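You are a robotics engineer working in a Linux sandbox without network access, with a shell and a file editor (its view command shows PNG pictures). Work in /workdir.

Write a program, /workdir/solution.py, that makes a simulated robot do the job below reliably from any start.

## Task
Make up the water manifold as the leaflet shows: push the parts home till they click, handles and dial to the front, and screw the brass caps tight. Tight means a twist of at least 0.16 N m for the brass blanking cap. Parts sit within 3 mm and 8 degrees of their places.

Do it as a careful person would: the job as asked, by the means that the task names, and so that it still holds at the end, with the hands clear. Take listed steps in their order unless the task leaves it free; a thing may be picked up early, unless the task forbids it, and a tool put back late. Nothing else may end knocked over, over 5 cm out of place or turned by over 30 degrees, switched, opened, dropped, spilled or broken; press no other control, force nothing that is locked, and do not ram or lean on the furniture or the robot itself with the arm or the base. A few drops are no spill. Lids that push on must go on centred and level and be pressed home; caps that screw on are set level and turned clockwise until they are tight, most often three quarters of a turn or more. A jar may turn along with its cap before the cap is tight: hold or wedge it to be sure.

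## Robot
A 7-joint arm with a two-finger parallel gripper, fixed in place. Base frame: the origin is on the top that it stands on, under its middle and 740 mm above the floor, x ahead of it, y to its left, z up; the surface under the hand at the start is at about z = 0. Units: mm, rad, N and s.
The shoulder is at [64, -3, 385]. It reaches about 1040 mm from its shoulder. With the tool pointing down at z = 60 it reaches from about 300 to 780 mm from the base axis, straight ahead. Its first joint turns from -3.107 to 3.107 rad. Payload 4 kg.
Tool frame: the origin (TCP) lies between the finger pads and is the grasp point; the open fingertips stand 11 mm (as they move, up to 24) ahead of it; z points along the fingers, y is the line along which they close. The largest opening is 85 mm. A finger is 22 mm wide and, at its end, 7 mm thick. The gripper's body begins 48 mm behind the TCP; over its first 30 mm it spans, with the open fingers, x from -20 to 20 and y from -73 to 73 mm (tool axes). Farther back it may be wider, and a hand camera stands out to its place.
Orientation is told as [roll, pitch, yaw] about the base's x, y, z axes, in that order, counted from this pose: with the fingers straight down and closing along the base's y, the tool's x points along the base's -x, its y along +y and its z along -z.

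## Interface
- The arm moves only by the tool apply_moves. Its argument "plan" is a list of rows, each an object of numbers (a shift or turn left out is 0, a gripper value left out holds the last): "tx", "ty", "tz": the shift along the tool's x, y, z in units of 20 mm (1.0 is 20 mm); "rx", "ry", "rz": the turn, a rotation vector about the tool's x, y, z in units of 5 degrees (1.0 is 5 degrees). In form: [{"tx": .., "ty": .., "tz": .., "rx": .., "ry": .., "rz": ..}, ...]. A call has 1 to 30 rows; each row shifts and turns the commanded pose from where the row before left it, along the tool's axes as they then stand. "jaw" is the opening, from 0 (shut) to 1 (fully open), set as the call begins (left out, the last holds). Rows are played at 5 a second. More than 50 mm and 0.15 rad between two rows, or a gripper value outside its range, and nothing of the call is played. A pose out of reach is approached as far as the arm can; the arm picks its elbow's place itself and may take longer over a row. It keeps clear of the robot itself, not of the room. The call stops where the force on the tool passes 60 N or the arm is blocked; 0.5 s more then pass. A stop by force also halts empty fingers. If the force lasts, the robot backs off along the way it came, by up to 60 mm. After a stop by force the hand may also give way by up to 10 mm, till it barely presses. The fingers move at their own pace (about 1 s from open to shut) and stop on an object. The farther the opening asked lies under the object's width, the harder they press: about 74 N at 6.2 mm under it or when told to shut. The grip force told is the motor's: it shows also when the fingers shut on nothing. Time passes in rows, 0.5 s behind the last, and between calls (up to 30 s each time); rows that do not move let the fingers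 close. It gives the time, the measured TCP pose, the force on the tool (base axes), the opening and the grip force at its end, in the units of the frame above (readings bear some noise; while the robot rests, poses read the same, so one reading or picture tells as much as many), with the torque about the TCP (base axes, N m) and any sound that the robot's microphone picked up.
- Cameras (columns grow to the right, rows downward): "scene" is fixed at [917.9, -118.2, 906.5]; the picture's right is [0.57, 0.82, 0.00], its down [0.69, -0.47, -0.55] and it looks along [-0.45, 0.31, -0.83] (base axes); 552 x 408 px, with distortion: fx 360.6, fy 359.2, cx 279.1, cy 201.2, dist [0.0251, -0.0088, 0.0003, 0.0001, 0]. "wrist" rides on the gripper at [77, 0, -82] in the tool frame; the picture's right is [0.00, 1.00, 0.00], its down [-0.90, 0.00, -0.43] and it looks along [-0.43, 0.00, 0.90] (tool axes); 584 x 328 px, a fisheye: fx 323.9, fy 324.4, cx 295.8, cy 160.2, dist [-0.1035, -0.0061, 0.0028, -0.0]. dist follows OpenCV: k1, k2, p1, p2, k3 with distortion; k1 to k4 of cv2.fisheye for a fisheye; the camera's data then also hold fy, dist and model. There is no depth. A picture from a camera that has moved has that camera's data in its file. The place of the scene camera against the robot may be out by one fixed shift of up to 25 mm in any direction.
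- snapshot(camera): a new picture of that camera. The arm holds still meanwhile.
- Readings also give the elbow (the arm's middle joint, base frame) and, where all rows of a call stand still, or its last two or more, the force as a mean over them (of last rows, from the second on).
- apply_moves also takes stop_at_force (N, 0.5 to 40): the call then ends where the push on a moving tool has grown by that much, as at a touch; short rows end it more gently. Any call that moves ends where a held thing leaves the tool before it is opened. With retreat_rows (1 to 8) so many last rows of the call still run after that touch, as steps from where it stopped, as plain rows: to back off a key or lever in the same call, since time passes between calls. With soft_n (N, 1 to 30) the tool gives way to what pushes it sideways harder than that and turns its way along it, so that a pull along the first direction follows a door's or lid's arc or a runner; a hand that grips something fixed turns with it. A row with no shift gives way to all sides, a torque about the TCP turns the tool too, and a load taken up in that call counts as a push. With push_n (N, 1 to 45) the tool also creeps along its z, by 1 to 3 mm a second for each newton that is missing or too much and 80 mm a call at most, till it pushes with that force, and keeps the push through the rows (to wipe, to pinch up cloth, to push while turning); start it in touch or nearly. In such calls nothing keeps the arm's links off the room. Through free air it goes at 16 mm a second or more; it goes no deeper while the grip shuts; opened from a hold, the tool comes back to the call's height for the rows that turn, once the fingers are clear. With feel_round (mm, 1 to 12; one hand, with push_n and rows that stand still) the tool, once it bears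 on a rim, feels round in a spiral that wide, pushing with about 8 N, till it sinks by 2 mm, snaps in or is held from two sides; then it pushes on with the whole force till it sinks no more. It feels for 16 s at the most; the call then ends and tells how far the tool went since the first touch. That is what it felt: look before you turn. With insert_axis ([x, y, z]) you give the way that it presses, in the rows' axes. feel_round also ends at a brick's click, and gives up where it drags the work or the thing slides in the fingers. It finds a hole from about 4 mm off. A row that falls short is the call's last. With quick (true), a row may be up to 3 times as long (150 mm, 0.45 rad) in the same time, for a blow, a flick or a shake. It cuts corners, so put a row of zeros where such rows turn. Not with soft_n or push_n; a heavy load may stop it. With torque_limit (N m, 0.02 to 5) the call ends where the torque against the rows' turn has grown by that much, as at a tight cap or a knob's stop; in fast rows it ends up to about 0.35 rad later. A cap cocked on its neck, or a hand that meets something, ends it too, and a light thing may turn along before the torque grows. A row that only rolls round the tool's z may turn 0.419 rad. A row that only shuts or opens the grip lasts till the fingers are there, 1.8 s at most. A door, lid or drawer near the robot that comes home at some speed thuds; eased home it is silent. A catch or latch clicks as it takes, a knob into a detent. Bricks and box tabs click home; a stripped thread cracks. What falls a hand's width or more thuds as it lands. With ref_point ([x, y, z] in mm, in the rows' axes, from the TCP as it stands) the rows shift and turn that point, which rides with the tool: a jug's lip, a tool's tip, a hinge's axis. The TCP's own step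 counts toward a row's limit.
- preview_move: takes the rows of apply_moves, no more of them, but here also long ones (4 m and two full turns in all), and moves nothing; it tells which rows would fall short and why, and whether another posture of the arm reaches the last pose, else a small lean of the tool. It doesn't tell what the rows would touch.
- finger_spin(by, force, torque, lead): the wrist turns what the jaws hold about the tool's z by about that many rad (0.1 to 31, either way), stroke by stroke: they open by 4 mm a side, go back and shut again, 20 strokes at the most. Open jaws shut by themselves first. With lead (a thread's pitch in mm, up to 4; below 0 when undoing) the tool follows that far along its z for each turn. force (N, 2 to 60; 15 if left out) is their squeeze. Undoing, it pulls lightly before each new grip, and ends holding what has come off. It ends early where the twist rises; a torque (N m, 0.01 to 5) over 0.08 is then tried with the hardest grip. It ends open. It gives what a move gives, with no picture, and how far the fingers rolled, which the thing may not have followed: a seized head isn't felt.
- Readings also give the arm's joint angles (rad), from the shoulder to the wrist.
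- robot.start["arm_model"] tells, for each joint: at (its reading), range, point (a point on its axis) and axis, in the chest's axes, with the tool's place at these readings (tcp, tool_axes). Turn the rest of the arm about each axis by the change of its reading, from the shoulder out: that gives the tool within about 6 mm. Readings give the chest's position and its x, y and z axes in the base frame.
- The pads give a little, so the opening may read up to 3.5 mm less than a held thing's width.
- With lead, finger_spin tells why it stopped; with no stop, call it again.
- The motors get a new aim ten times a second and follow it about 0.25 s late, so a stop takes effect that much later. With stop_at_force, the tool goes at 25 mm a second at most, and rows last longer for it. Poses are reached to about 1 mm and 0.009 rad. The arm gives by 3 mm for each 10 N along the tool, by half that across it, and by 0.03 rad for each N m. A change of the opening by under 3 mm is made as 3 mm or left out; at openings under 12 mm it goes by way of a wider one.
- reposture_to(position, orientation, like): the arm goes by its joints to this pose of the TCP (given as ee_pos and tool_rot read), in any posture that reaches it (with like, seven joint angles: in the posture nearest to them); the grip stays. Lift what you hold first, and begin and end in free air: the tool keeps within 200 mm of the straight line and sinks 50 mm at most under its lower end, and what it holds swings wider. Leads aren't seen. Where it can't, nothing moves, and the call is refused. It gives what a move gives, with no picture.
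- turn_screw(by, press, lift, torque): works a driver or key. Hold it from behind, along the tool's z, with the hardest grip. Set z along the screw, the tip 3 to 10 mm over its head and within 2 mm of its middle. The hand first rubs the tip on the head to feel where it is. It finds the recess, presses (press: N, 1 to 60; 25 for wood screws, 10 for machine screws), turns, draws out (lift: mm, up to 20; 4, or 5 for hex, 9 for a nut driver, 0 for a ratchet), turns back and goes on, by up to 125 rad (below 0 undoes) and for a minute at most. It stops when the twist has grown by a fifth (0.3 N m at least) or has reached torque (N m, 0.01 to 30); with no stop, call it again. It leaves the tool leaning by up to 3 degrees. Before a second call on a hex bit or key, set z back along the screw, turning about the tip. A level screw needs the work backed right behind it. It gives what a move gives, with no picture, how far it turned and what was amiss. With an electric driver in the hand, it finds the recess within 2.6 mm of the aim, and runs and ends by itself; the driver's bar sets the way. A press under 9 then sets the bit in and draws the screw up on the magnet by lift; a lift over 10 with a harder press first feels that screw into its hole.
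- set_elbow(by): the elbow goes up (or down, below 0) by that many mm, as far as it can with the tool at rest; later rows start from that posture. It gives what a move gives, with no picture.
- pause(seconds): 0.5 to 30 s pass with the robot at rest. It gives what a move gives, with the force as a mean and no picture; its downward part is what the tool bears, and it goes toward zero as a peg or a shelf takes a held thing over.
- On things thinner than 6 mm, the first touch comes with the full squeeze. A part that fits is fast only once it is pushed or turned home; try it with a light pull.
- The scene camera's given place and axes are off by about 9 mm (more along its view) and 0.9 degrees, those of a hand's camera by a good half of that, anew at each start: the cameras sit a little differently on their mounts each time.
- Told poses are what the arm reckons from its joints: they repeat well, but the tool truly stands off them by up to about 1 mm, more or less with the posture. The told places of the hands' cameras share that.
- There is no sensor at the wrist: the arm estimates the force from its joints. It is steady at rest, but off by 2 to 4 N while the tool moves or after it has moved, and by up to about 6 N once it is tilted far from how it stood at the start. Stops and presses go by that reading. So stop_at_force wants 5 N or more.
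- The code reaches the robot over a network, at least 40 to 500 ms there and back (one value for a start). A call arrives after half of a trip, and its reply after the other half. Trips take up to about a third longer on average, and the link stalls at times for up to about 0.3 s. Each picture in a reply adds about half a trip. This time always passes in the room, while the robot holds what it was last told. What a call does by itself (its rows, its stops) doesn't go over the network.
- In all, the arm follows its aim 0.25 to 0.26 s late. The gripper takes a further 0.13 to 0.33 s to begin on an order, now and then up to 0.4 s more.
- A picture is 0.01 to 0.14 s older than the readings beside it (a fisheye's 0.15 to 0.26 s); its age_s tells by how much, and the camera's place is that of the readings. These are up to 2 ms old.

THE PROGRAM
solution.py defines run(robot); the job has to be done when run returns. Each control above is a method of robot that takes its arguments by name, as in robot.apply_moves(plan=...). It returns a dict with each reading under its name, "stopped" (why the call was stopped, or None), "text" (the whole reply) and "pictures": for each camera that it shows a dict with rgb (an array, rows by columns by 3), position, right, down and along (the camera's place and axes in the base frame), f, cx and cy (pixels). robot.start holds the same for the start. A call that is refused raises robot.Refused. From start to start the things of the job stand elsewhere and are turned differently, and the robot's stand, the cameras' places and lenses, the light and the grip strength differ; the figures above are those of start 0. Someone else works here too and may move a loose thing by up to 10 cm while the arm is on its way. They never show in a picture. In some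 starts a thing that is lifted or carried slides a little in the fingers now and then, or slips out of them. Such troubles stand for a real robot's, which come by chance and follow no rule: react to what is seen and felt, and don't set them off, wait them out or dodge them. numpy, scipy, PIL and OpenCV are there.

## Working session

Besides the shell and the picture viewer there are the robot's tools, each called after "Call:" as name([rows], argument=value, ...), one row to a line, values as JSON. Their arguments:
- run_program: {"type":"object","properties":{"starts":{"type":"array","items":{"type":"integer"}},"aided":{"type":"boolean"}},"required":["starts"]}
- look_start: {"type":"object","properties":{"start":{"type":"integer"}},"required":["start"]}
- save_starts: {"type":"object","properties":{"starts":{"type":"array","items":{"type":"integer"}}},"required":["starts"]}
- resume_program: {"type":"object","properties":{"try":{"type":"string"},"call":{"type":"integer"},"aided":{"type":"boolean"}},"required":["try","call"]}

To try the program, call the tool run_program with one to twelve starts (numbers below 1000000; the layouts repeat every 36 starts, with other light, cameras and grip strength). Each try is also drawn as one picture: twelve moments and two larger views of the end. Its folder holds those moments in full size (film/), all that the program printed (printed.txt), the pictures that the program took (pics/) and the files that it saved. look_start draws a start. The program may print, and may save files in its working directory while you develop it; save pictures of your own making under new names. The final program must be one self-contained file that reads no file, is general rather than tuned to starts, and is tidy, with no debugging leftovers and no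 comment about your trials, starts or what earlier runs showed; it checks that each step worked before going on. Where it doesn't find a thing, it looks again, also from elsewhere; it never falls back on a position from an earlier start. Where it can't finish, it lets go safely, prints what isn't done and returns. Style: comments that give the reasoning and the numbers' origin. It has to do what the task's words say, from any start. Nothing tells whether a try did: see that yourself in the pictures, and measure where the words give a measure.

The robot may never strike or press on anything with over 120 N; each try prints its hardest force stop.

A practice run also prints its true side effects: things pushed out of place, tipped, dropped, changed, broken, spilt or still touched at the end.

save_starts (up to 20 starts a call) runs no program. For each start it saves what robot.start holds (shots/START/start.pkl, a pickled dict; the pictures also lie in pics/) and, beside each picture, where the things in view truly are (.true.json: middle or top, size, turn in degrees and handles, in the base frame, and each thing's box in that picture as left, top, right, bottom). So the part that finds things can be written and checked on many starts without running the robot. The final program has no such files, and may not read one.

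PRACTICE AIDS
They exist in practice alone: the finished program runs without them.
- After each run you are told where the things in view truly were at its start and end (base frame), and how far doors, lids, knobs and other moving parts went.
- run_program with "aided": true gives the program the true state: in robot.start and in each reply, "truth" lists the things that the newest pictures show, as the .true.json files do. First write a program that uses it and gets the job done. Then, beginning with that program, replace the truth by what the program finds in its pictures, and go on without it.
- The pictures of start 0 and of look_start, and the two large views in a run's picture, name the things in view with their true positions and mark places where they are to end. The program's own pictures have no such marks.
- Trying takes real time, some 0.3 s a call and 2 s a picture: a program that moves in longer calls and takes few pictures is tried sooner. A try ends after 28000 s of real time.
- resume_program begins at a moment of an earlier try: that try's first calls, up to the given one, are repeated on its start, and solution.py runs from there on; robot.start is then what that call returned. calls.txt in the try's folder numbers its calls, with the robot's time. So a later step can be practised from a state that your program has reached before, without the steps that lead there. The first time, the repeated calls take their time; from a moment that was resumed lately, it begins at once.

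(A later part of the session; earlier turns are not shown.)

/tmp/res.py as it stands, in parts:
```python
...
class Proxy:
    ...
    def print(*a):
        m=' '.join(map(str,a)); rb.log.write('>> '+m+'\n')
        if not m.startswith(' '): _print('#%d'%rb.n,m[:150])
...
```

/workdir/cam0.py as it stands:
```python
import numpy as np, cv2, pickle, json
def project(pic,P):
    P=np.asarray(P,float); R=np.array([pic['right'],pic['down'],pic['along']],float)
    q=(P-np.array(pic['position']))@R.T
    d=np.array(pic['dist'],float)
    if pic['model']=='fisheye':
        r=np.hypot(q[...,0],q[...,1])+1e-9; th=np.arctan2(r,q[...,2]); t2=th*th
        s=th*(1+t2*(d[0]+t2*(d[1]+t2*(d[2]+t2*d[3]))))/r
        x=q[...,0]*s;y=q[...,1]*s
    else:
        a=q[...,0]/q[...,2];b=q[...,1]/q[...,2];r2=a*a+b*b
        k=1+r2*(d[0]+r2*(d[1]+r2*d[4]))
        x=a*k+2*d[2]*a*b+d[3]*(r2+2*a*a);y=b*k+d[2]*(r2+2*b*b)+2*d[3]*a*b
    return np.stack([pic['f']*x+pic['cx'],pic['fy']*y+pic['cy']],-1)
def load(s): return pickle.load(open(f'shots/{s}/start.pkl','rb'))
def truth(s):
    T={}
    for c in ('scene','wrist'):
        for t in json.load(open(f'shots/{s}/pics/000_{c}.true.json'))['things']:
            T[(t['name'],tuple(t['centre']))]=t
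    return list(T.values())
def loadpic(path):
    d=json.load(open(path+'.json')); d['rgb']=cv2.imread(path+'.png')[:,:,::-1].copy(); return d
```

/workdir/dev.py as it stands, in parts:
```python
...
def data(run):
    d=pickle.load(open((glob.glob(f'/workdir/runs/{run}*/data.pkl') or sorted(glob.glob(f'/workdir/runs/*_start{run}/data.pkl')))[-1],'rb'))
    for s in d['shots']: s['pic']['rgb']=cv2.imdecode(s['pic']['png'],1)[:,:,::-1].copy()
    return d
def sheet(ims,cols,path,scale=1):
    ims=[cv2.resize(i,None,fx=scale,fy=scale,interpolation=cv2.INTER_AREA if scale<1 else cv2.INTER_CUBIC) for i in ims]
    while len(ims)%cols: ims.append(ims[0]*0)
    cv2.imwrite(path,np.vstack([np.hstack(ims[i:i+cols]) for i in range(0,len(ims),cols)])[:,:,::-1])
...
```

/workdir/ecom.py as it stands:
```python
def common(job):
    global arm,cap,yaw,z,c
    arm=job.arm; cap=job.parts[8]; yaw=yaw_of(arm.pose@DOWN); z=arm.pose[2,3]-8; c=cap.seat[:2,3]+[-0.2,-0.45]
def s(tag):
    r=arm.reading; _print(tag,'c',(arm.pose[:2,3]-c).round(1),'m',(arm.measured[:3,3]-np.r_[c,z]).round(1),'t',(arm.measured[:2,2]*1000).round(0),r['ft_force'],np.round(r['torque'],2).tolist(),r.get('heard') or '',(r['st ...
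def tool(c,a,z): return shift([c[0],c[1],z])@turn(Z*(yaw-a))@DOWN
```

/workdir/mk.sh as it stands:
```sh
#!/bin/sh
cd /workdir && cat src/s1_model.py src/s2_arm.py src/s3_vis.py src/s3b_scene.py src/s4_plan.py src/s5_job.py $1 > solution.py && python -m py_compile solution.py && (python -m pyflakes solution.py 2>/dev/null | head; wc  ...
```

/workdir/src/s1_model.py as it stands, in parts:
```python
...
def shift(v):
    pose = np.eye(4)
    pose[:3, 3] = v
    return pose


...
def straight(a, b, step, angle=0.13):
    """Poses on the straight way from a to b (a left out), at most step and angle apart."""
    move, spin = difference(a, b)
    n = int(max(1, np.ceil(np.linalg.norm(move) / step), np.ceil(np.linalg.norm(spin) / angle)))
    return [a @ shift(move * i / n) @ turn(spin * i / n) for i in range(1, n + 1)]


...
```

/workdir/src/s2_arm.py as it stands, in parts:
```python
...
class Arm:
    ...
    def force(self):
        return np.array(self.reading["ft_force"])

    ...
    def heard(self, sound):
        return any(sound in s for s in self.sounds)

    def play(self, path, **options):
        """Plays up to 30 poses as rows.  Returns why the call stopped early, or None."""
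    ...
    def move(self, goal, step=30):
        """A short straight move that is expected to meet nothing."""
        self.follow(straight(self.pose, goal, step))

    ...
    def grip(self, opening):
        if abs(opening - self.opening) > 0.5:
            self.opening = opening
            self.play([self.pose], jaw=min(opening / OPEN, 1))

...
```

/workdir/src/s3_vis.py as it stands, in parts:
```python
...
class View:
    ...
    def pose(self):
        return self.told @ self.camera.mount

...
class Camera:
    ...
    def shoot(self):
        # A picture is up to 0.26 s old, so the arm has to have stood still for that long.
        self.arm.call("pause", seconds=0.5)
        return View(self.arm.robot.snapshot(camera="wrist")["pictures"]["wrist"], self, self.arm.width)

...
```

```bash
cd /workdir && grep -a '^#2[89][0-9]\|^#30[01]\|insert cap' runs/033_start36/log.txt | cut -c1-210 | head -26; grep -a 'insert cap' -B1 -A1 runs/033_start*/log.txt | cut -c10-250 | head -60
```

```text
#280 647.9 apply_moves8 {'stop_at_force': 7} p=[519.7, 212.1, 170.9] F=[-0.9, 1.0, 0.2] w=0.0 q=[0.8, 0.8, 0.6, 1.6, -0.6, 0.9, 0.5]  stopped in row 6: the force on the tool changed by as much as was asked; the
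#281 649.2 apply_moves2  p=[519.5, 212.0, 170.8] F=[-1.4, 1.0, 4.7] w=0.0 q=[0.8, 0.8, 0.6, 1.6, -0.6, 0.9, 0.5]  
#282 650.6 apply_moves2  p=[519.8, 212.1, 170.7] F=[-3.5, 0.3, 12.3] w=0.0 q=[0.8, 0.8, 0.6, 1.6, -0.6, 0.9, 0.5]  
#283 651.9 apply_moves2  p=[520.0, 212.1, 170.7] F=[-5.2, 0.1, 18.3] w=0.0 q=[0.8, 0.8, 0.6, 1.6, -0.6, 0.9, 0.5]  
#284 653.2 apply_moves2  p=[520.0, 212.4, 170.6] F=[-6.1, -1.3, 23.8] w=0.0 q=[0.8, 0.8, 0.6, 1.6, -0.6, 0.9, 0.5]  
#285 654.5 apply_moves2  p=[519.5, 212.1, 169.6] F=[-7.4, -2.0, 30.2] w=0.0 q=[0.8, 0.8, 0.6, 1.6, -0.6, 0.9, 0.5] snap 
#286 656.3 apply_moves4  p=[518.8, 212.0, 201.2] F=[-1.3, 0.8, -0.6] w=0.0 q=[0.8, 0.7, 0.6, 1.6, -0.5, 1.0, 0.5]  
#287 658.6 apply_moves1 {'jaw': 1.0} p=[518.9, 211.5, 201.3] F=[-1.4, 1.0, -0.3] w=85.2 q=[0.8, 0.7, 0.6, 1.6, -0.5, 1.0, 0.5]  
#288 660.9 apply_moves6  p=[706.0, 270.7, 122.1] F=[-1.5, 0.6, 0.7] w=85.2 q=[0.6, 1.0, 0.4, 1.4, -0.9, 0.5, 0.8]  
#289 662.3 pause {'seconds': 0.5} p=[705.9, 270.8, 122.4] F=[-1.5, 1.0, 0.7] w=85.2 q=[0.6, 1.0, 0.4, 1.4, -0.9, 0.5, 0.8]  
#290 snapshot 34 inspect/logged
#291 666.3 apply_moves1 {'jaw': 0.611764705882353} p=[705.9, 270.7, 122.4] F=[-1.6, 0.9, 0.6] w=52.4 q=[0.6, 1.0, 0.4, 1.4, -0.9, 0.5, 0.8]  
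#292 668.2 apply_moves5  p=[723.4, 265.1, 114.6] F=[0.7, 0.8, -0.2] w=52.4 q=[0.4, 1.1, 0.3, 1.0, -0.6, 1.0, 1.1]  
#293 669.7 pause {'seconds': 0.5} p=[723.5, 265.3, 114.9] F=[0.6, 0.6, -0.1] w=52.4 q=[0.4, 1.1, 0.3, 1.0, -0.6, 1.0, 1.1]  
#294 snapshot 35 pick/logged
#295 675.3 apply_moves19 {'stop_at_force': 9} p=[734.5, 285.9, 27.6] F=[-0.6, 0.8, -0.1] w=52.4 q=[0.4, 1.3, 0.3, 0.8, -0.6, 0.9, 1.0]  
#296 677.2 apply_moves1 {'jaw': 0.0} p=[734.7, 285.9, 28.5] F=[-1.0, 0.7, 0.3] w=32.0 q=[0.4, 1.3, 0.3, 0.8, -0.6, 0.9, 1.0]  
#297 679.5 apply_moves6 {'stop_at_force': 25} p=[735.1, 285.4, 58.8] F=[-1.6, 0.2, -1.3] w=32.0 q=[0.4, 1.3, 0.3, 0.9, -0.6, 0.9, 1.0]  
#298 683.3 apply_moves14  p=[385.5, 208.5, 226.7] F=[-0.5, 0.2, -0.1] w=32.0 q=[0.6, 0.4, 0.2, 2.2, -0.6, 0.5, 1.4]  
#299 685.8 apply_moves8 {'stop_at_force': 7} p=[385.2, 208.5, 190.6] F=[-1.4, 1.0, 0.4] w=32.0 q=[0.5, 0.4, 0.2, 2.2, -0.7, 0.4, 1.5]  
#300 688.6 apply_moves8 {'stop_at_force': 6} p=[385.9, 206.7, 179.6] F=[0.0, -0.7, 1.1] w=32.0 q=[0.5, 0.5, 0.1, 2.2, -0.7, 0.4, 1.6]  stopped in row 8: the force on the tool changed by as much as was asked; th
>>   insert cap: touched True at -0.6 F [ 0.  -0.7  1.1]
#301 690.1 apply_moves1 {'jaw': 0.5294117647058824} p=[384.7, 208.2, 179.3] F=[-0.2, 1.4, -0.2] w=44.8 q=[0.5, 0.5, 0.1, 2.2, -0.8, 0.4, 1.6]  
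start36/log.txt-#300 688.6 apply_moves8 {'stop_at_force': 6} p=[385.9, 206.7, 179.6] F=[0.0, -0.7, 1.1] w=32.0 q=[0.5, 0.5, 0.1, 2.2, -0.7, 0.4, 1.6]  stopped in row 8: the force on the tool changed by as much as was asked; the commanded pos
start36/log.txt:>>   insert cap: touched True at -0.6 F [ 0.  -0.7  1.1]
start36/log.txt-#301 690.1 apply_moves1 {'jaw': 0.5294117647058824} p=[384.7, 208.2, 179.3] F=[-0.2, 1.4, -0.2] w=44.8 q=[0.5, 0.5, 0.1, 2.2, -0.8, 0.4, 1.6]  

start38/log.txt-#375 752.3 apply_moves8 {'stop_at_force': 6} p=[215.6, 318.0, 179.2] F=[3.5, 0.5, 3.0] w=31.6 q=[0.8, 0.7, -0.4, 1.9, 0.3, 1.0, -0.2]  
start38/log.txt:>>   insert cap: touched False at -1.0 F [3.5 0.5 3. ]
start38/log.txt-#376 753.7 apply_moves1 {'jaw': 0.5247058823529412} p=[214.6, 317.5, 178.3] F=[0.9, 1.3, 0.6] w=44.4 q=[0.8, 0.7, -0.4, 1.9, 0.3, 1.0, -0.2]  

start38/log.txt-#415 938.9 apply_moves8 {'stop_at_force': 6} p=[217.7, 385.4, 210.7] F=[-0.3, -0.2, -1.1] w=31.6 q=[0.7, 1.0, -0.8, 1.3, 0.5, 1.6, -0.6] pop stopped in row 8: the force on the tool changed by as much as was asked; the command
start38/log.txt:>>   insert cap: touched True at 1.0 F [-0.3 -0.2 -1.1]
start38/log.txt-#416 940.1 apply_moves1 {'jaw': 0.5247058823529412} p=[217.7, 385.4, 210.6] F=[0.0, 0.4, -1.6] w=44.4 q=[0.7, 1.0, -0.8, 1.3, 0.5, 1.6, -0.6] snap 

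start39/log.txt-#358 817.6 apply_moves9 {'stop_at_force': 6} p=[469.1, 241.8, 178.7] F=[1.5, 0.7, 1.0] w=31.8 q=[0.7, 1.0, 0.3, 1.1, -0.1, 1.6, 0.2] pop stopped in row 9: the force on the tool changed by as much as was asked; the commanded p
start39/log.txt:>>   insert cap: touched True at -1.0 F [1.5 0.7 1. ]
start39/log.txt-#359 819.0 apply_moves1 {'jaw': 0.5270588235294117} p=[469.2, 241.8, 178.6] F=[1.3, 0.8, 0.7] w=44.8 q=[0.7, 1.0, 0.3, 1.1, -0.1, 1.6, 0.2] snap 

start46/log.txt-#305 607.6 apply_moves8 {'stop_at_force': 6} p=[375.9, 71.8, 179.8] F=[-0.2, -0.4, 2.2] w=31.6 q=[-0.3, 0.7, -0.7, 2.0, 0.5, 1.0, -0.5]  
start46/log.txt:>>   insert cap: touched False at -0.4 F [-0.2 -0.4  2.2]
start46/log.txt-#306 609.0 apply_moves1 {'jaw': 0.5247058823529412} p=[377.0, 71.8, 178.7] F=[1.4, -0.9, -0.4] w=45.2 q=[-0.3, 0.7, -0.7, 2.0, 0.5, 1.0, -0.5]  

start50/log.txt-#353 730.3 apply_moves8 {'stop_at_force': 6} p=[355.4, -52.3, 179.4] F=[1.6, 0.3, 0.6] w=32.0 q=[-0.5, 0.4, -0.4, 2.3, 0.4, 0.5, -0.4]  stopped in row 8: the force on the tool changed by as much as was asked; the commanded po
start50/log.txt:>>   insert cap: touched True at -1.4 F [1.6 0.3 0.6]
start50/log.txt-#354 732.0 apply_moves1 {'jaw': 0.5294117647058824} p=[353.4, -52.4, 179.2] F=[-0.6, -0.2, -0.7] w=44.9 q=[-0.5, 0.4, -0.4, 2.3, 0.4, 0.5, -0.4]  

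start50/log.txt-#387 913.4 apply_moves8 {'stop_at_force': 6} p=[306.1, -5.0, 212.4] F=[-2.1, -1.4, 2.0] w=32.0 q=[-0.1, 0.2, -0.1, 2.4, 0.0, 0.5, -0.1]  stopped in row 8: the force on the tool changed by as much as was asked; the commanded p
start50/log.txt:>>   insert cap: touched True at 1.6 F [-2.1 -1.4  2. ]
start50/log.txt-#388 914.9 apply_moves1 {'jaw': 0.5294117647058824} p=[307.1, -5.2, 212.1] F=[-0.7, -1.9, 0.7] w=44.9 q=[-0.1, 0.2, -0.1, 2.4, 0.0, 0.5, -0.1] thud 

start50/log.txt-#420 983.4 apply_moves8 {'stop_at_force': 6} p=[316.0, -5.6, 216.4] F=[-0.9, -1.3, -0.1] w=31.6 q=[0.2, 0.6, 0.4, 2.0, -0.2, 1.2, 0.2]  stopped in row 4: the force on the tool changed by as much as was asked; the commanded po
start50/log.txt:>>   insert cap: touched True at 6.7 F [-0.9 -1.3 -0.1]
start50/log.txt-#421 1000.9 apply_moves5 {'push_n': 10, 'feel_round': 6, 'insert_axis': [0.4986147812860554, 0.007801307841189091, 0.866788578304436]} p=[319.3, -11.2, 216.2] F=[0.6, 0.2, 5.9] w=31.6 q=[0.2, 0.6, 0.4, 2.0, -0.2, 1.2, 0.2]  

start50/log.txt-#444 1048.2 apply_moves9 {'stop_at_force': 6} p=[315.0, -9.4, 215.9] F=[0.0, -0.9, 0.9] w=31.6 q=[-0.0, 0.6, 0.3, 2.0, -0.3, 1.1, -0.1]  stopped in row 5: the force on the tool changed by as much as was asked; the commanded p
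start50/log.txt:>>   insert cap: touched True at 6.2 F [ 0.  -0.9  0.9]
start50/log.txt-#445 1065.6 apply_moves5 {'push_n': 10, 'feel_round': 6, 'insert_axis': [0.49688013784373675, 0.0017356372022633293, 0.8678174440398689]} p=[318.4, -14.8, 216.0] F=[4.1, 1.0, 8.6] w=31.6 q=[-0.0, 0.6, 0.3, 2.0, -0.3, 1.1, -0.

start50/log.txt-#470 1120.4 apply_moves8 {'stop_at_force': 6} p=[306.8, -13.8, 215.7] F=[0.3, -1.5, 1.4] w=31.6 q=[-1.1, 0.5, -0.6, 2.3, -0.4, 0.6, 2.3]  stopped in row 5: the force on the tool changed by as much as was asked; the commanded 
start50/log.txt:>>   insert cap: touched True at 6.0 F [ 0.3 -1.5  1.4]
start50/log.txt-#471 1137.8 apply_moves5 {'push_n': 10, 'feel_round': 6, 'insert_axis': [-0.5029426489776034, 0.007778773056282551, 0.8642847809195358]} p=[301.2, -16.9, 215.4] F=[2.3, -5.2, 10.5] w=31.6 q=[-1.1, 0.5, -0.6, 2.4, -0.4, 0.6, 2

start50/log.txt-#494 1193.0 apply_moves9 {'stop_at_force': 6} p=[310.1, -16.8, 214.5] F=[1.8, -3.2, 1.3] w=31.6 q=[-0.9, 0.6, -0.2, 2.1, -0.5, 1.0, 2.7]  stopped in row 5: the force on the tool changed by as much as was asked; the commanded 
start50/log.txt:>>   insert cap: touched True at 6.2 F [ 1.8 -3.2  1.3]
start50/log.txt-#495 1210.5 apply_moves5 {'push_n': 10, 'feel_round': 6, 'insert_axis': [-0.7061174395415357, 0.004956622704437863, 0.7080773922860917]} p=[305.2, -20.3, 214.5] F=[2.8, -5.1, 7.2] w=31.6 q=[-0.9, 0.6, -0.2, 2.1, -0.5, 1.0, 2.

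start50/log.txt-#518 1264.4 apply_moves8 {'stop_at_force': 6} p=[316.0, -2.8, 216.3] F=[-0.6, -1.5, 1.7] w=31.6 q=[0.6, 0.7, 0.8, 2.0, -0.3, 1.2, 0.6]  stopped in row 5: the force on the tool changed by as much as was asked; the commanded po
start50/log.txt:>>   insert cap: touched True at 6.6 F [-0.6 -1.5  1.7]
start50/log.txt-#519 1281.9 apply_moves5 {'push_n': 10, 'feel_round': 6, 'insert_axis': [0.5003474302699141, 0.004329105571418218, 0.8658138990956689]} p=[310.0, -5.7, 216.0] F=[2.8, -5.0, 8.5] w=31.3 q=[0.6, 0.7, 0.8, 2.0, -0.3, 1.2, 0.6]  

start50/log.txt-#542 1330.1 apply_moves8 {'stop_at_force': 6} p=[311.8, -13.0, 216.3] F=[-0.5, -2.9, 1.8] w=31.3 q=[-0.2, 0.5, 0.4, 2.1, -0.5, 1.1, -0.2]  stopped in row 5: the force on the tool changed by as much as was asked; the commanded
start50/log.txt:>>   insert cap: touched True at 6.6 F [-0.5 -2.9  1.8]
start50/log.txt-#543 1347.5 apply_moves5 {'push_n': 10, 'feel_round': 6, 'insert_axis': [0.4994813555186419, -0.0017326481175341524, 0.8663229036680038]} p=[315.6, -18.2, 216.0] F=[4.4, 1.1, 7.8] w=31.3 q=[-0.2, 0.5, 0.4, 2.1, -0.5, 1.1, -0.
```

```bash
cd /workdir && grep -a -A22 '^#374 ' runs/033_start50/log.txt | cut -c1-200; python - <<'EOF'
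import json
t=json.load(open('/workdir/truth/14.json'))
for x in (t if isinstance(t,list) else t.get('things',t)):
    print(x) if 'cap' in str(x)[:80] else None
EOF
```

```text
#374 883.1 apply_moves1 {'jaw': 1.0} p=[353.6, -51.9, 220.4] F=[0.6, -0.8, 0.4] w=85.3 q=[0.2, 0.3, 0.5, 2.3, -0.3, 0.6, -0.8]  
#375 886.2 apply_moves11  p=[595.1, -106.9, 120.5] F=[-1.4, 0.0, 0.1] w=85.3 q=[0.4, 0.9, 0.6, 1.7, -0.2, 0.5, -1.1]  
#376 887.5 pause {'seconds': 0.5} p=[594.8, -106.8, 121.2] F=[-1.4, 0.0, 0.0] w=85.3 q=[0.4, 0.9, 0.6, 1.7, -0.2, 0.5, -1.1]  
#377 snapshot 42 inspect/logged
#378 891.7 apply_moves1 {'jaw': 0.611764705882353} p=[594.7, -106.8, 121.1] F=[-1.4, -0.1, 0.0] w=52.0 q=[0.4, 0.9, 0.6, 1.7, -0.2, 0.5, -1.1]  
#379 894.5 apply_moves10  p=[607.4, -137.3, 117.2] F=[-1.0, -1.5, -0.3] w=52.0 q=[-0.2, 0.9, 0.0, 1.4, -0.0, 0.8, -0.0]  
#380 895.9 pause {'seconds': 0.5} p=[607.3, -137.7, 117.4] F=[-1.0, -1.5, -0.3] w=52.0 q=[-0.2, 0.9, 0.0, 1.4, -0.0, 0.8, -0.0]  
#381 snapshot 43 pick/logged
#382 901.1 apply_moves18 {'stop_at_force': 9} p=[606.0, -137.8, 27.1] F=[-0.3, -1.3, 0.4] w=52.0 q=[-0.2, 1.1, 0.0, 1.4, -0.0, 0.7, -0.0]  
#383 903.0 apply_moves1 {'jaw': 0.0} p=[606.2, -138.4, 27.8] F=[-0.6, -0.9, -0.2] w=32.0 q=[-0.2, 1.1, 0.0, 1.4, -0.0, 0.7, -0.0]  
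#384 905.2 apply_moves7 {'stop_at_force': 25} p=[606.7, -137.7, 58.1] F=[-0.6, -0.6, -0.3] w=32.0 q=[-0.2, 1.0, 0.0, 1.4, -0.0, 0.7, -0.0]  
#385 908.5 apply_moves12  p=[307.0, -5.5, 255.3] F=[-0.1, 0.1, 0.2] w=32.0 q=[-0.1, 0.1, -0.1, 2.3, 0.0, 0.7, -0.1]  
#386 911.0 apply_moves8 {'stop_at_force': 7} p=[307.2, -5.5, 219.4] F=[0.0, -0.3, 0.0] w=32.0 q=[-0.1, 0.2, -0.1, 2.4, 0.0, 0.6, -0.1]  
#387 913.4 apply_moves8 {'stop_at_force': 6} p=[306.1, -5.0, 212.4] F=[-2.1, -1.4, 2.0] w=32.0 q=[-0.1, 0.2, -0.1, 2.4, 0.0, 0.5, -0.1]  stopped in row 8: the force on the tool changed by as much as w
>>   insert cap: touched True at 1.6 F [-2.1 -1.4  2. ]
#388 914.9 apply_moves1 {'jaw': 0.5294117647058824} p=[307.1, -5.2, 212.1] F=[-0.7, -1.9, 0.7] w=44.9 q=[-0.1, 0.2, -0.1, 2.4, 0.0, 0.5, -0.1] thud 
#389 916.1 apply_moves2  p=[306.6, -5.0, 272.9] F=[-0.7, -0.7, 0.2] w=44.9 q=[-0.1, 0.1, -0.1, 2.3, 0.0, 0.8, -0.0]  
#390 917.6 apply_moves1 {'jaw': 0.611764705882353} p=[306.6, -5.1, 272.4] F=[-0.5, -0.6, 0.2] w=52.7 q=[-0.1, 0.1, -0.1, 2.3, 0.0, 0.8, -0.0]  
#391 922.0 apply_moves18  p=[308.6, -5.1, 237.6] F=[-0.7, -1.5, 0.4] w=52.7 q=[-0.2, 0.2, -0.2, 2.4, 0.1, 0.6, 1.3]  
#392 924.0 apply_moves6 {'stop_at_force': 9} p=[308.6, -5.1, 210.4] F=[-1.5, -2.1, 0.1] w=52.7 q=[-0.2, 0.2, -0.2, 2.4, 0.1, 0.5, 1.2]  
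#393 925.2 set_elbow {'by': 400} p=[308.7, -5.2, 210.5] F=[-1.7, -2.2, 0.3] w=52.7 q=[-0.2, 0.2, -0.2, 2.4, 0.1, 0.5, 1.2]  OUT OF REACH
#394 928.4 finger_spin {'by': 8, 'force': 15, 'torque': 0.28, 'lead': 2} p=[308.1, -5.1, 211.6] F=[-0.8, -1.6, -1.0] w=0.0 q=[-0.2, 0.2, -0.2, 2.4, 0.1, 0.5, 1.2]  the jaws are shut, and hold nothing
>>   spin 0.0 dz 1.1 F [-0.8 -1.6 -1. ] the jaws are shut, and hold nothing ['thud']
{'name': 'brass blanking cap', 'centre': [608.0, -140.0, 9.0], 'size': [32.0, 32.0, 18.0], 'yaw': -42.0, 'tilt': 0, 'foot_top_z': [0.0, 18.0], 'box': [114, 108, 138, 134]}
{'name': 'brass blanking cap', 'centre': [673.0, -224.0, 9.0], 'size': [32.0, 32.0, 18.0], 'yaw': -43.0, 'tilt': 0, 'foot_top_z': [0.0, 18.0], 'box': [84, 152, 103, 175]}
{'name': 'brass blanking cap', 'centre': [817.0, -348.0, 9.0], 'size': [32.0, 32.0, 18.0], 'yaw': 64.0, 'tilt': 0, 'foot_top_z': [0.0, 18.0], 'box': [64, 219, 80, 238]}
```

```bash
cd /workdir && cat ecom.py > e6.py; cat >> e6.py <<'EOF'
def exp(job,rb):
    global c,z
    common(job); arm.opening=0
    c=np.array([385.9,206.7]); z=180.2; R=arm.pose.copy(); R[:3,3]=0
    def at(d,h): return shift([c[0]+d[0],c[1]+d[1],z+h])@R
    for d in ((0,0),(1.5,0),(3,0),(0,1.5),(0,-3)):
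        arm.move(at(d,25)); arm.play(straight(arm.pose,at(d,12),3)); e=(arm.measured-arm.pose)[:2,3]; d2=np.array(d)-e
        arm.play(straight(arm.pose,at(d2,6.5),2)); s('d %s'%(d,))
        for h in (5,3.5,2.5,1.5,0.5):
            arm.play([at(d2,h)]*2); s('  %.1f'%h)
            if arm.force[2]>4 or arm.heard('pop'): break
        arm.play([at(d2,4),at(d2,8),at(d2,8)]); s('  up')
EOF
python mkres.py 033_start36 299 e6.py
```

```text
CompletedProcess(args=['/workdir/mk.sh', '/tmp/res.py'], returncode=0, stdout='1846 solution.py\n', stderr='')
```

Call:
resume_program(try="runs/033_start36", call=299)

```text
start 36: the program ran to its end; ended at 730 s after 30 calls; force stops 0; side effects: wm cap2 is still touched; picture: runs/041_start36/film.png
truly, at the start (base frame, mm): long copper pipe middle [80.0, 298.0, 54.0], turned 0.0 degrees; short copper pipe middle [224.0, 298.0, 39.0], turned 0.0 degrees; long copper pipe middle [128.0, 298.0, 54.0], turned 0.0 degrees; short copper pipe middle [176.0, 298.0, 39.0], turned 0.0 degrees; blue service valve middle [865.0, 140.0, 14.0], turned 128.0 degrees; red service valve middle [595.0, 397.0, 14.0], turned 78.0 degrees; green service valve middle [640.0, 94.0, 14.0], turned 176.0 degrees; brass blanking cap middle [621.0, 214.0, 9.0], turned 72.0 degrees; brass blanking cap middle [715.0, 202.0, 9.0], turned -107.0 degrees; brass blanking cap middle [736.0, 292.0, 9.0], turned -119.0 degrees; straight coupler middle [315.0, 359.0, 13.0], turned 130.0 degrees; test gauge middle [179.0, 182.0, 12.0], turned -95.0 degrees; manifold leaflet middle [322.0, 519.0, 133.0], turned -7.0 degrees
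truly, at the end (base frame, mm): long copper pipe middle [321.0, 213.0, 97.0], turned -50.0 degrees; short copper pipe middle [519.0, 213.0, 82.0], turned -36.0 degrees; long copper pipe middle [453.0, 213.0, 97.0], turned -54.0 degrees; blue service valve middle [321.0, 206.0, 153.0], turned 0.0 degrees; red service valve middle [387.0, 206.0, 124.0], turned -5.0 degrees; green service valve middle [453.0, 206.0, 153.0], turned 0.0 degrees; brass blanking cap middle [621.0, 214.0, 9.0], turned 72.0 degrees; brass blanking cap middle [715.0, 202.0, 9.0], turned -107.0 degrees; brass blanking cap middle [387.0, 210.0, 169.0], turned -106.0 degrees; straight coupler middle [519.0, 213.0, 117.0], turned 91.0 degrees; test gauge middle [179.0, 182.0, 12.0], turned -95.0 degrees; manifold leaflet middle [322.0, 519.0, 133.0], turned -7.0 degrees
d (0, 0) c [-0.3  0.7] m [-0.7  0.   6.4] t [ 76. 250.] [-2.0, 1.3, -0.5] [-0.27, -0.19, 0.17]  
  5.0 c [-0.3  0.7] m [-0.4  0.5  5. ] t [ 76. 250.] [-2.4, 1.3, -0.5] [-0.26, -0.27, 0.07]  
  3.5 c [-0.3  0.7] m [-0.6  0.3  3.3] t [ 76. 250.] [-2.3, 1.5, -0.4] [-0.32, -0.28, 0.08]  
  2.5 c [-0.3  0.7] m [-0.6  0.3  2.1] t [ 76. 248.] [-1.9, 1.8, 0.1] [-0.37, -0.21, 0.06]  
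  1.5 c [-0.3  0.7] m [-0.4  0.2  1. ] t [ 76. 248.] [-1.3, 1.1, -0.2] [-0.3, -0.21, 0.12]  
  0.5 c [-0.3  0.7] m [ 0.   0.2 -0.4] t [ 74. 248.] [-0.6, 0.5, -2.0] [-0.25, -0.25, 0.11]  
  up c [-0.3  0.7] m [-0.3  0.4  7.5] t [ 76. 250.] [-1.5, 0.4, -1.7] [-0.12, -0.06, 0.0] pop 
d (1.5, 0) c [2.3 0.7] m [ 1.1 -0.3  6.1] t [ 66. 251.] [-3.0, 1.5, 2.1] [-0.13, 0.37, 0.17]  
  5.0 c [2.3 0.7] m [ 1.1 -0.3  4.8] t [ 67. 250.] [-3.0, 1.6, 2.2] [-0.13, 0.35, 0.16]  
  up c [2.3 0.7] m [ 0.9 -0.1  6.5] t [ 67. 250.] [-2.9, 1.6, -0.7] [-0.15, 0.29, 0.03]  
d (3, 0) c [4.5 0.7] m [ 1.4 -0.2  6.2] t [ 61. 250.] [-5.4, 0.1, 4.0] [0.0, 0.52, 0.25]  
  5.0 c [4.5 0.7] m [1.7 0.  4.9] t [ 61. 250.] [-5.9, 0.2, 4.2] [-0.04, 0.49, 0.25]  
  up c [4.5 0.7] m [ 4.3 -0.2  7.6] t [ 75. 251.] [-1.6, -0.5, 1.2] [-0.02, -0.1, 0.07]  
d (0, 1.5) c [0.3 3.3] m [0.7 2.  6.6] t [ 73. 251.] [-1.2, 1.3, -0.1] [-0.26, -0.06, 0.18]  
  5.0 c [0.3 3.3] m [-0.2  2.1  5.1] t [ 73. 251.] [-1.0, 0.8, -0.5] [-0.15, -0.04, 0.12]  
  up c [0.3 3.3] m [-0.5  1.9  7.7] t [ 73. 251.] [-0.4, 0.6, -1.4] [-0.08, 0.02, 0.05]  
d (0, -3) c [ 0.1 -1.6] m [-0.6 -3.2  6.5] t [ 73. 251.] [-0.4, 1.1, 1.0] [-0.26, 0.06, 0.24]  
  5.0 c [ 0.1 -1.6] m [-0.1 -2.9  6.2] t [ 74. 253.] [-0.5, 1.0, 3.5] [-0.13, 0.07, 0.28]  
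  up c [ 0.1 -1.6] m [ 0.1 -3.4  8. ] t [ 74. 249.] [-0.2, 1.0, -0.1] [-0.21, 0.05, 0.16]  
#328 DONE t=730 cpu=1 pics=0
```

```bash
cd /workdir
cat ecom.py > e7.py; cat >> e7.py <<'EOF'
def exp(job,rb):
    global c,z
    common(job); arm.opening=0
    P=arm.pose.copy(); c=P[:2,3].copy(); z=P[2,3]-9
    job.camera.shoot()
    for h in (7,6,5,4,3,2.5):
        arm.play([shift(Z*(h-9))@P]*2); s('  %.1f'%h)
    job.camera.shoot()
    arm.grip(44); s('open')
    job.camera.shoot()
    arm.move(shift(Z*50)@arm.pose); s('up')
    job.camera.shoot()
EOF
python mkres.py 033_start50 386 e7.py
```

```text
CompletedProcess(args=['/workdir/mk.sh', '/tmp/res.py'], returncode=0, stdout='1846 solution.py\n', stderr='')
```

Call:
resume_program(try="runs/033_start50", call=386)

```text
start 50: the program ran to its end; ended at 930 s after 17 calls; force stops 0; side effects: none; picture: runs/042_start50/film.png
truly, at the start (base frame, mm): long copper pipe middle [197.0, 225.0, 54.0], turned -45.0 degrees; short copper pipe middle [298.0, 123.0, 39.0], turned -45.0 degrees; long copper pipe middle [230.0, 191.0, 54.0], turned -45.0 degrees; short copper pipe middle [264.0, 157.0, 39.0], turned -45.0 degrees; blue service valve middle [496.0, -337.0, 14.0], turned 75.0 degrees; red service valve middle [587.0, -387.0, 14.0], turned -93.0 degrees; green service valve middle [553.0, -90.0, 14.0], turned -98.0 degrees; brass blanking cap middle [608.0, -140.0, 9.0], turned -42.0 degrees; brass blanking cap middle [673.0, -224.0, 9.0], turned -43.0 degrees; brass blanking cap middle [817.0, -348.0, 9.0], turned 64.0 degrees; straight coupler middle [256.0, -137.0, 13.0], turned 102.0 degrees; test gauge middle [275.0, 310.0, 12.0], turned 16.0 degrees; manifold leaflet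 middle [593.0, 176.0, 133.0], turned -35.0 degrees
truly, at the end (base frame, mm): long copper pipe middle [307.0, -6.0, 97.0], turned -106.0 degrees; short copper pipe middle [447.0, -146.0, 82.0], turned -82.0 degrees; long copper pipe middle [400.0, -99.0, 97.0], turned -110.0 degrees; blue service valve middle [302.0, -10.0, 153.0], turned -44.0 degrees; red service valve middle [349.0, -57.0, 123.0], turned -46.0 degrees; green service valve middle [395.0, -104.0, 153.0], turned -45.0 degrees; brass blanking cap middle [307.0, -6.0, 191.0], turned -25.0 degrees; brass blanking cap middle [354.0, -52.0, 154.0], turned 142.0 degrees; brass blanking cap middle [817.0, -348.0, 9.0], turned 64.0 degrees; straight coupler middle [447.0, -146.0, 117.0], turned -104.0 degrees; test gauge middle [275.0, 310.0, 12.0], turned 16.0 degrees; manifold leaflet middle [593.0, 176.0, 133.0], turned -35.0 degrees
  7.0 c [0. 0.] m [-0.2  0.1  6.5] t [-7. -2.] [-1.1, -1.0, -0.6] [0.18, -0.17, 0.29]  
  6.0 c [0. 0.] m [0.  0.1 5.6] t [-7. -2.] [-0.8, -0.9, -0.8] [0.29, -0.15, 0.28]  
  5.0 c [0. 0.] m [-0.1  0.   4.4] t [-7. -2.] [-0.7, -1.1, -0.5] [0.23, -0.13, 0.22]  
  4.0 c [0. 0.] m [0.1 0.2 3.7] t [-7. -2.] [-1.0, -0.6, -0.3] [0.29, -0.1, 0.26]  
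  3.0 c [0. 0.] m [0.  0.2 3.7] t [-7. -2.] [-1.2, -0.6, -0.5] [0.27, -0.09, 0.27]  
  2.5 c [0. 0.] m [-0.3  0.1  2.9] t [-9. -1.] [-2.2, -0.4, 1.4] [0.25, -0.08, 0.29]  
open c [0. 0.] m [-0.3  0.1  2.7] t [-9. -1.] [-0.8, -0.8, 0.1] [0.27, -0.17, 0.24]  
up c [-0.  0.] m [-0.2  0.1 52.3] t [-3. -2.] [-1.2, 0.0, 0.3] [0.06, -0.14, 0.03]  
#402 DONE t=930 cpu=1 pics=4
```

```bash
cd /workdir && export OMP_NUM_THREADS=1 OPENBLAS_NUM_THREADS=1 && python - <<'EOF'
from dev import *
d=data('042')
sheet([s['pic']['rgb'] for s in d['shots']],2,'/workdir/v/a.png',1.3)
EOF
```

```text
(no output)
```

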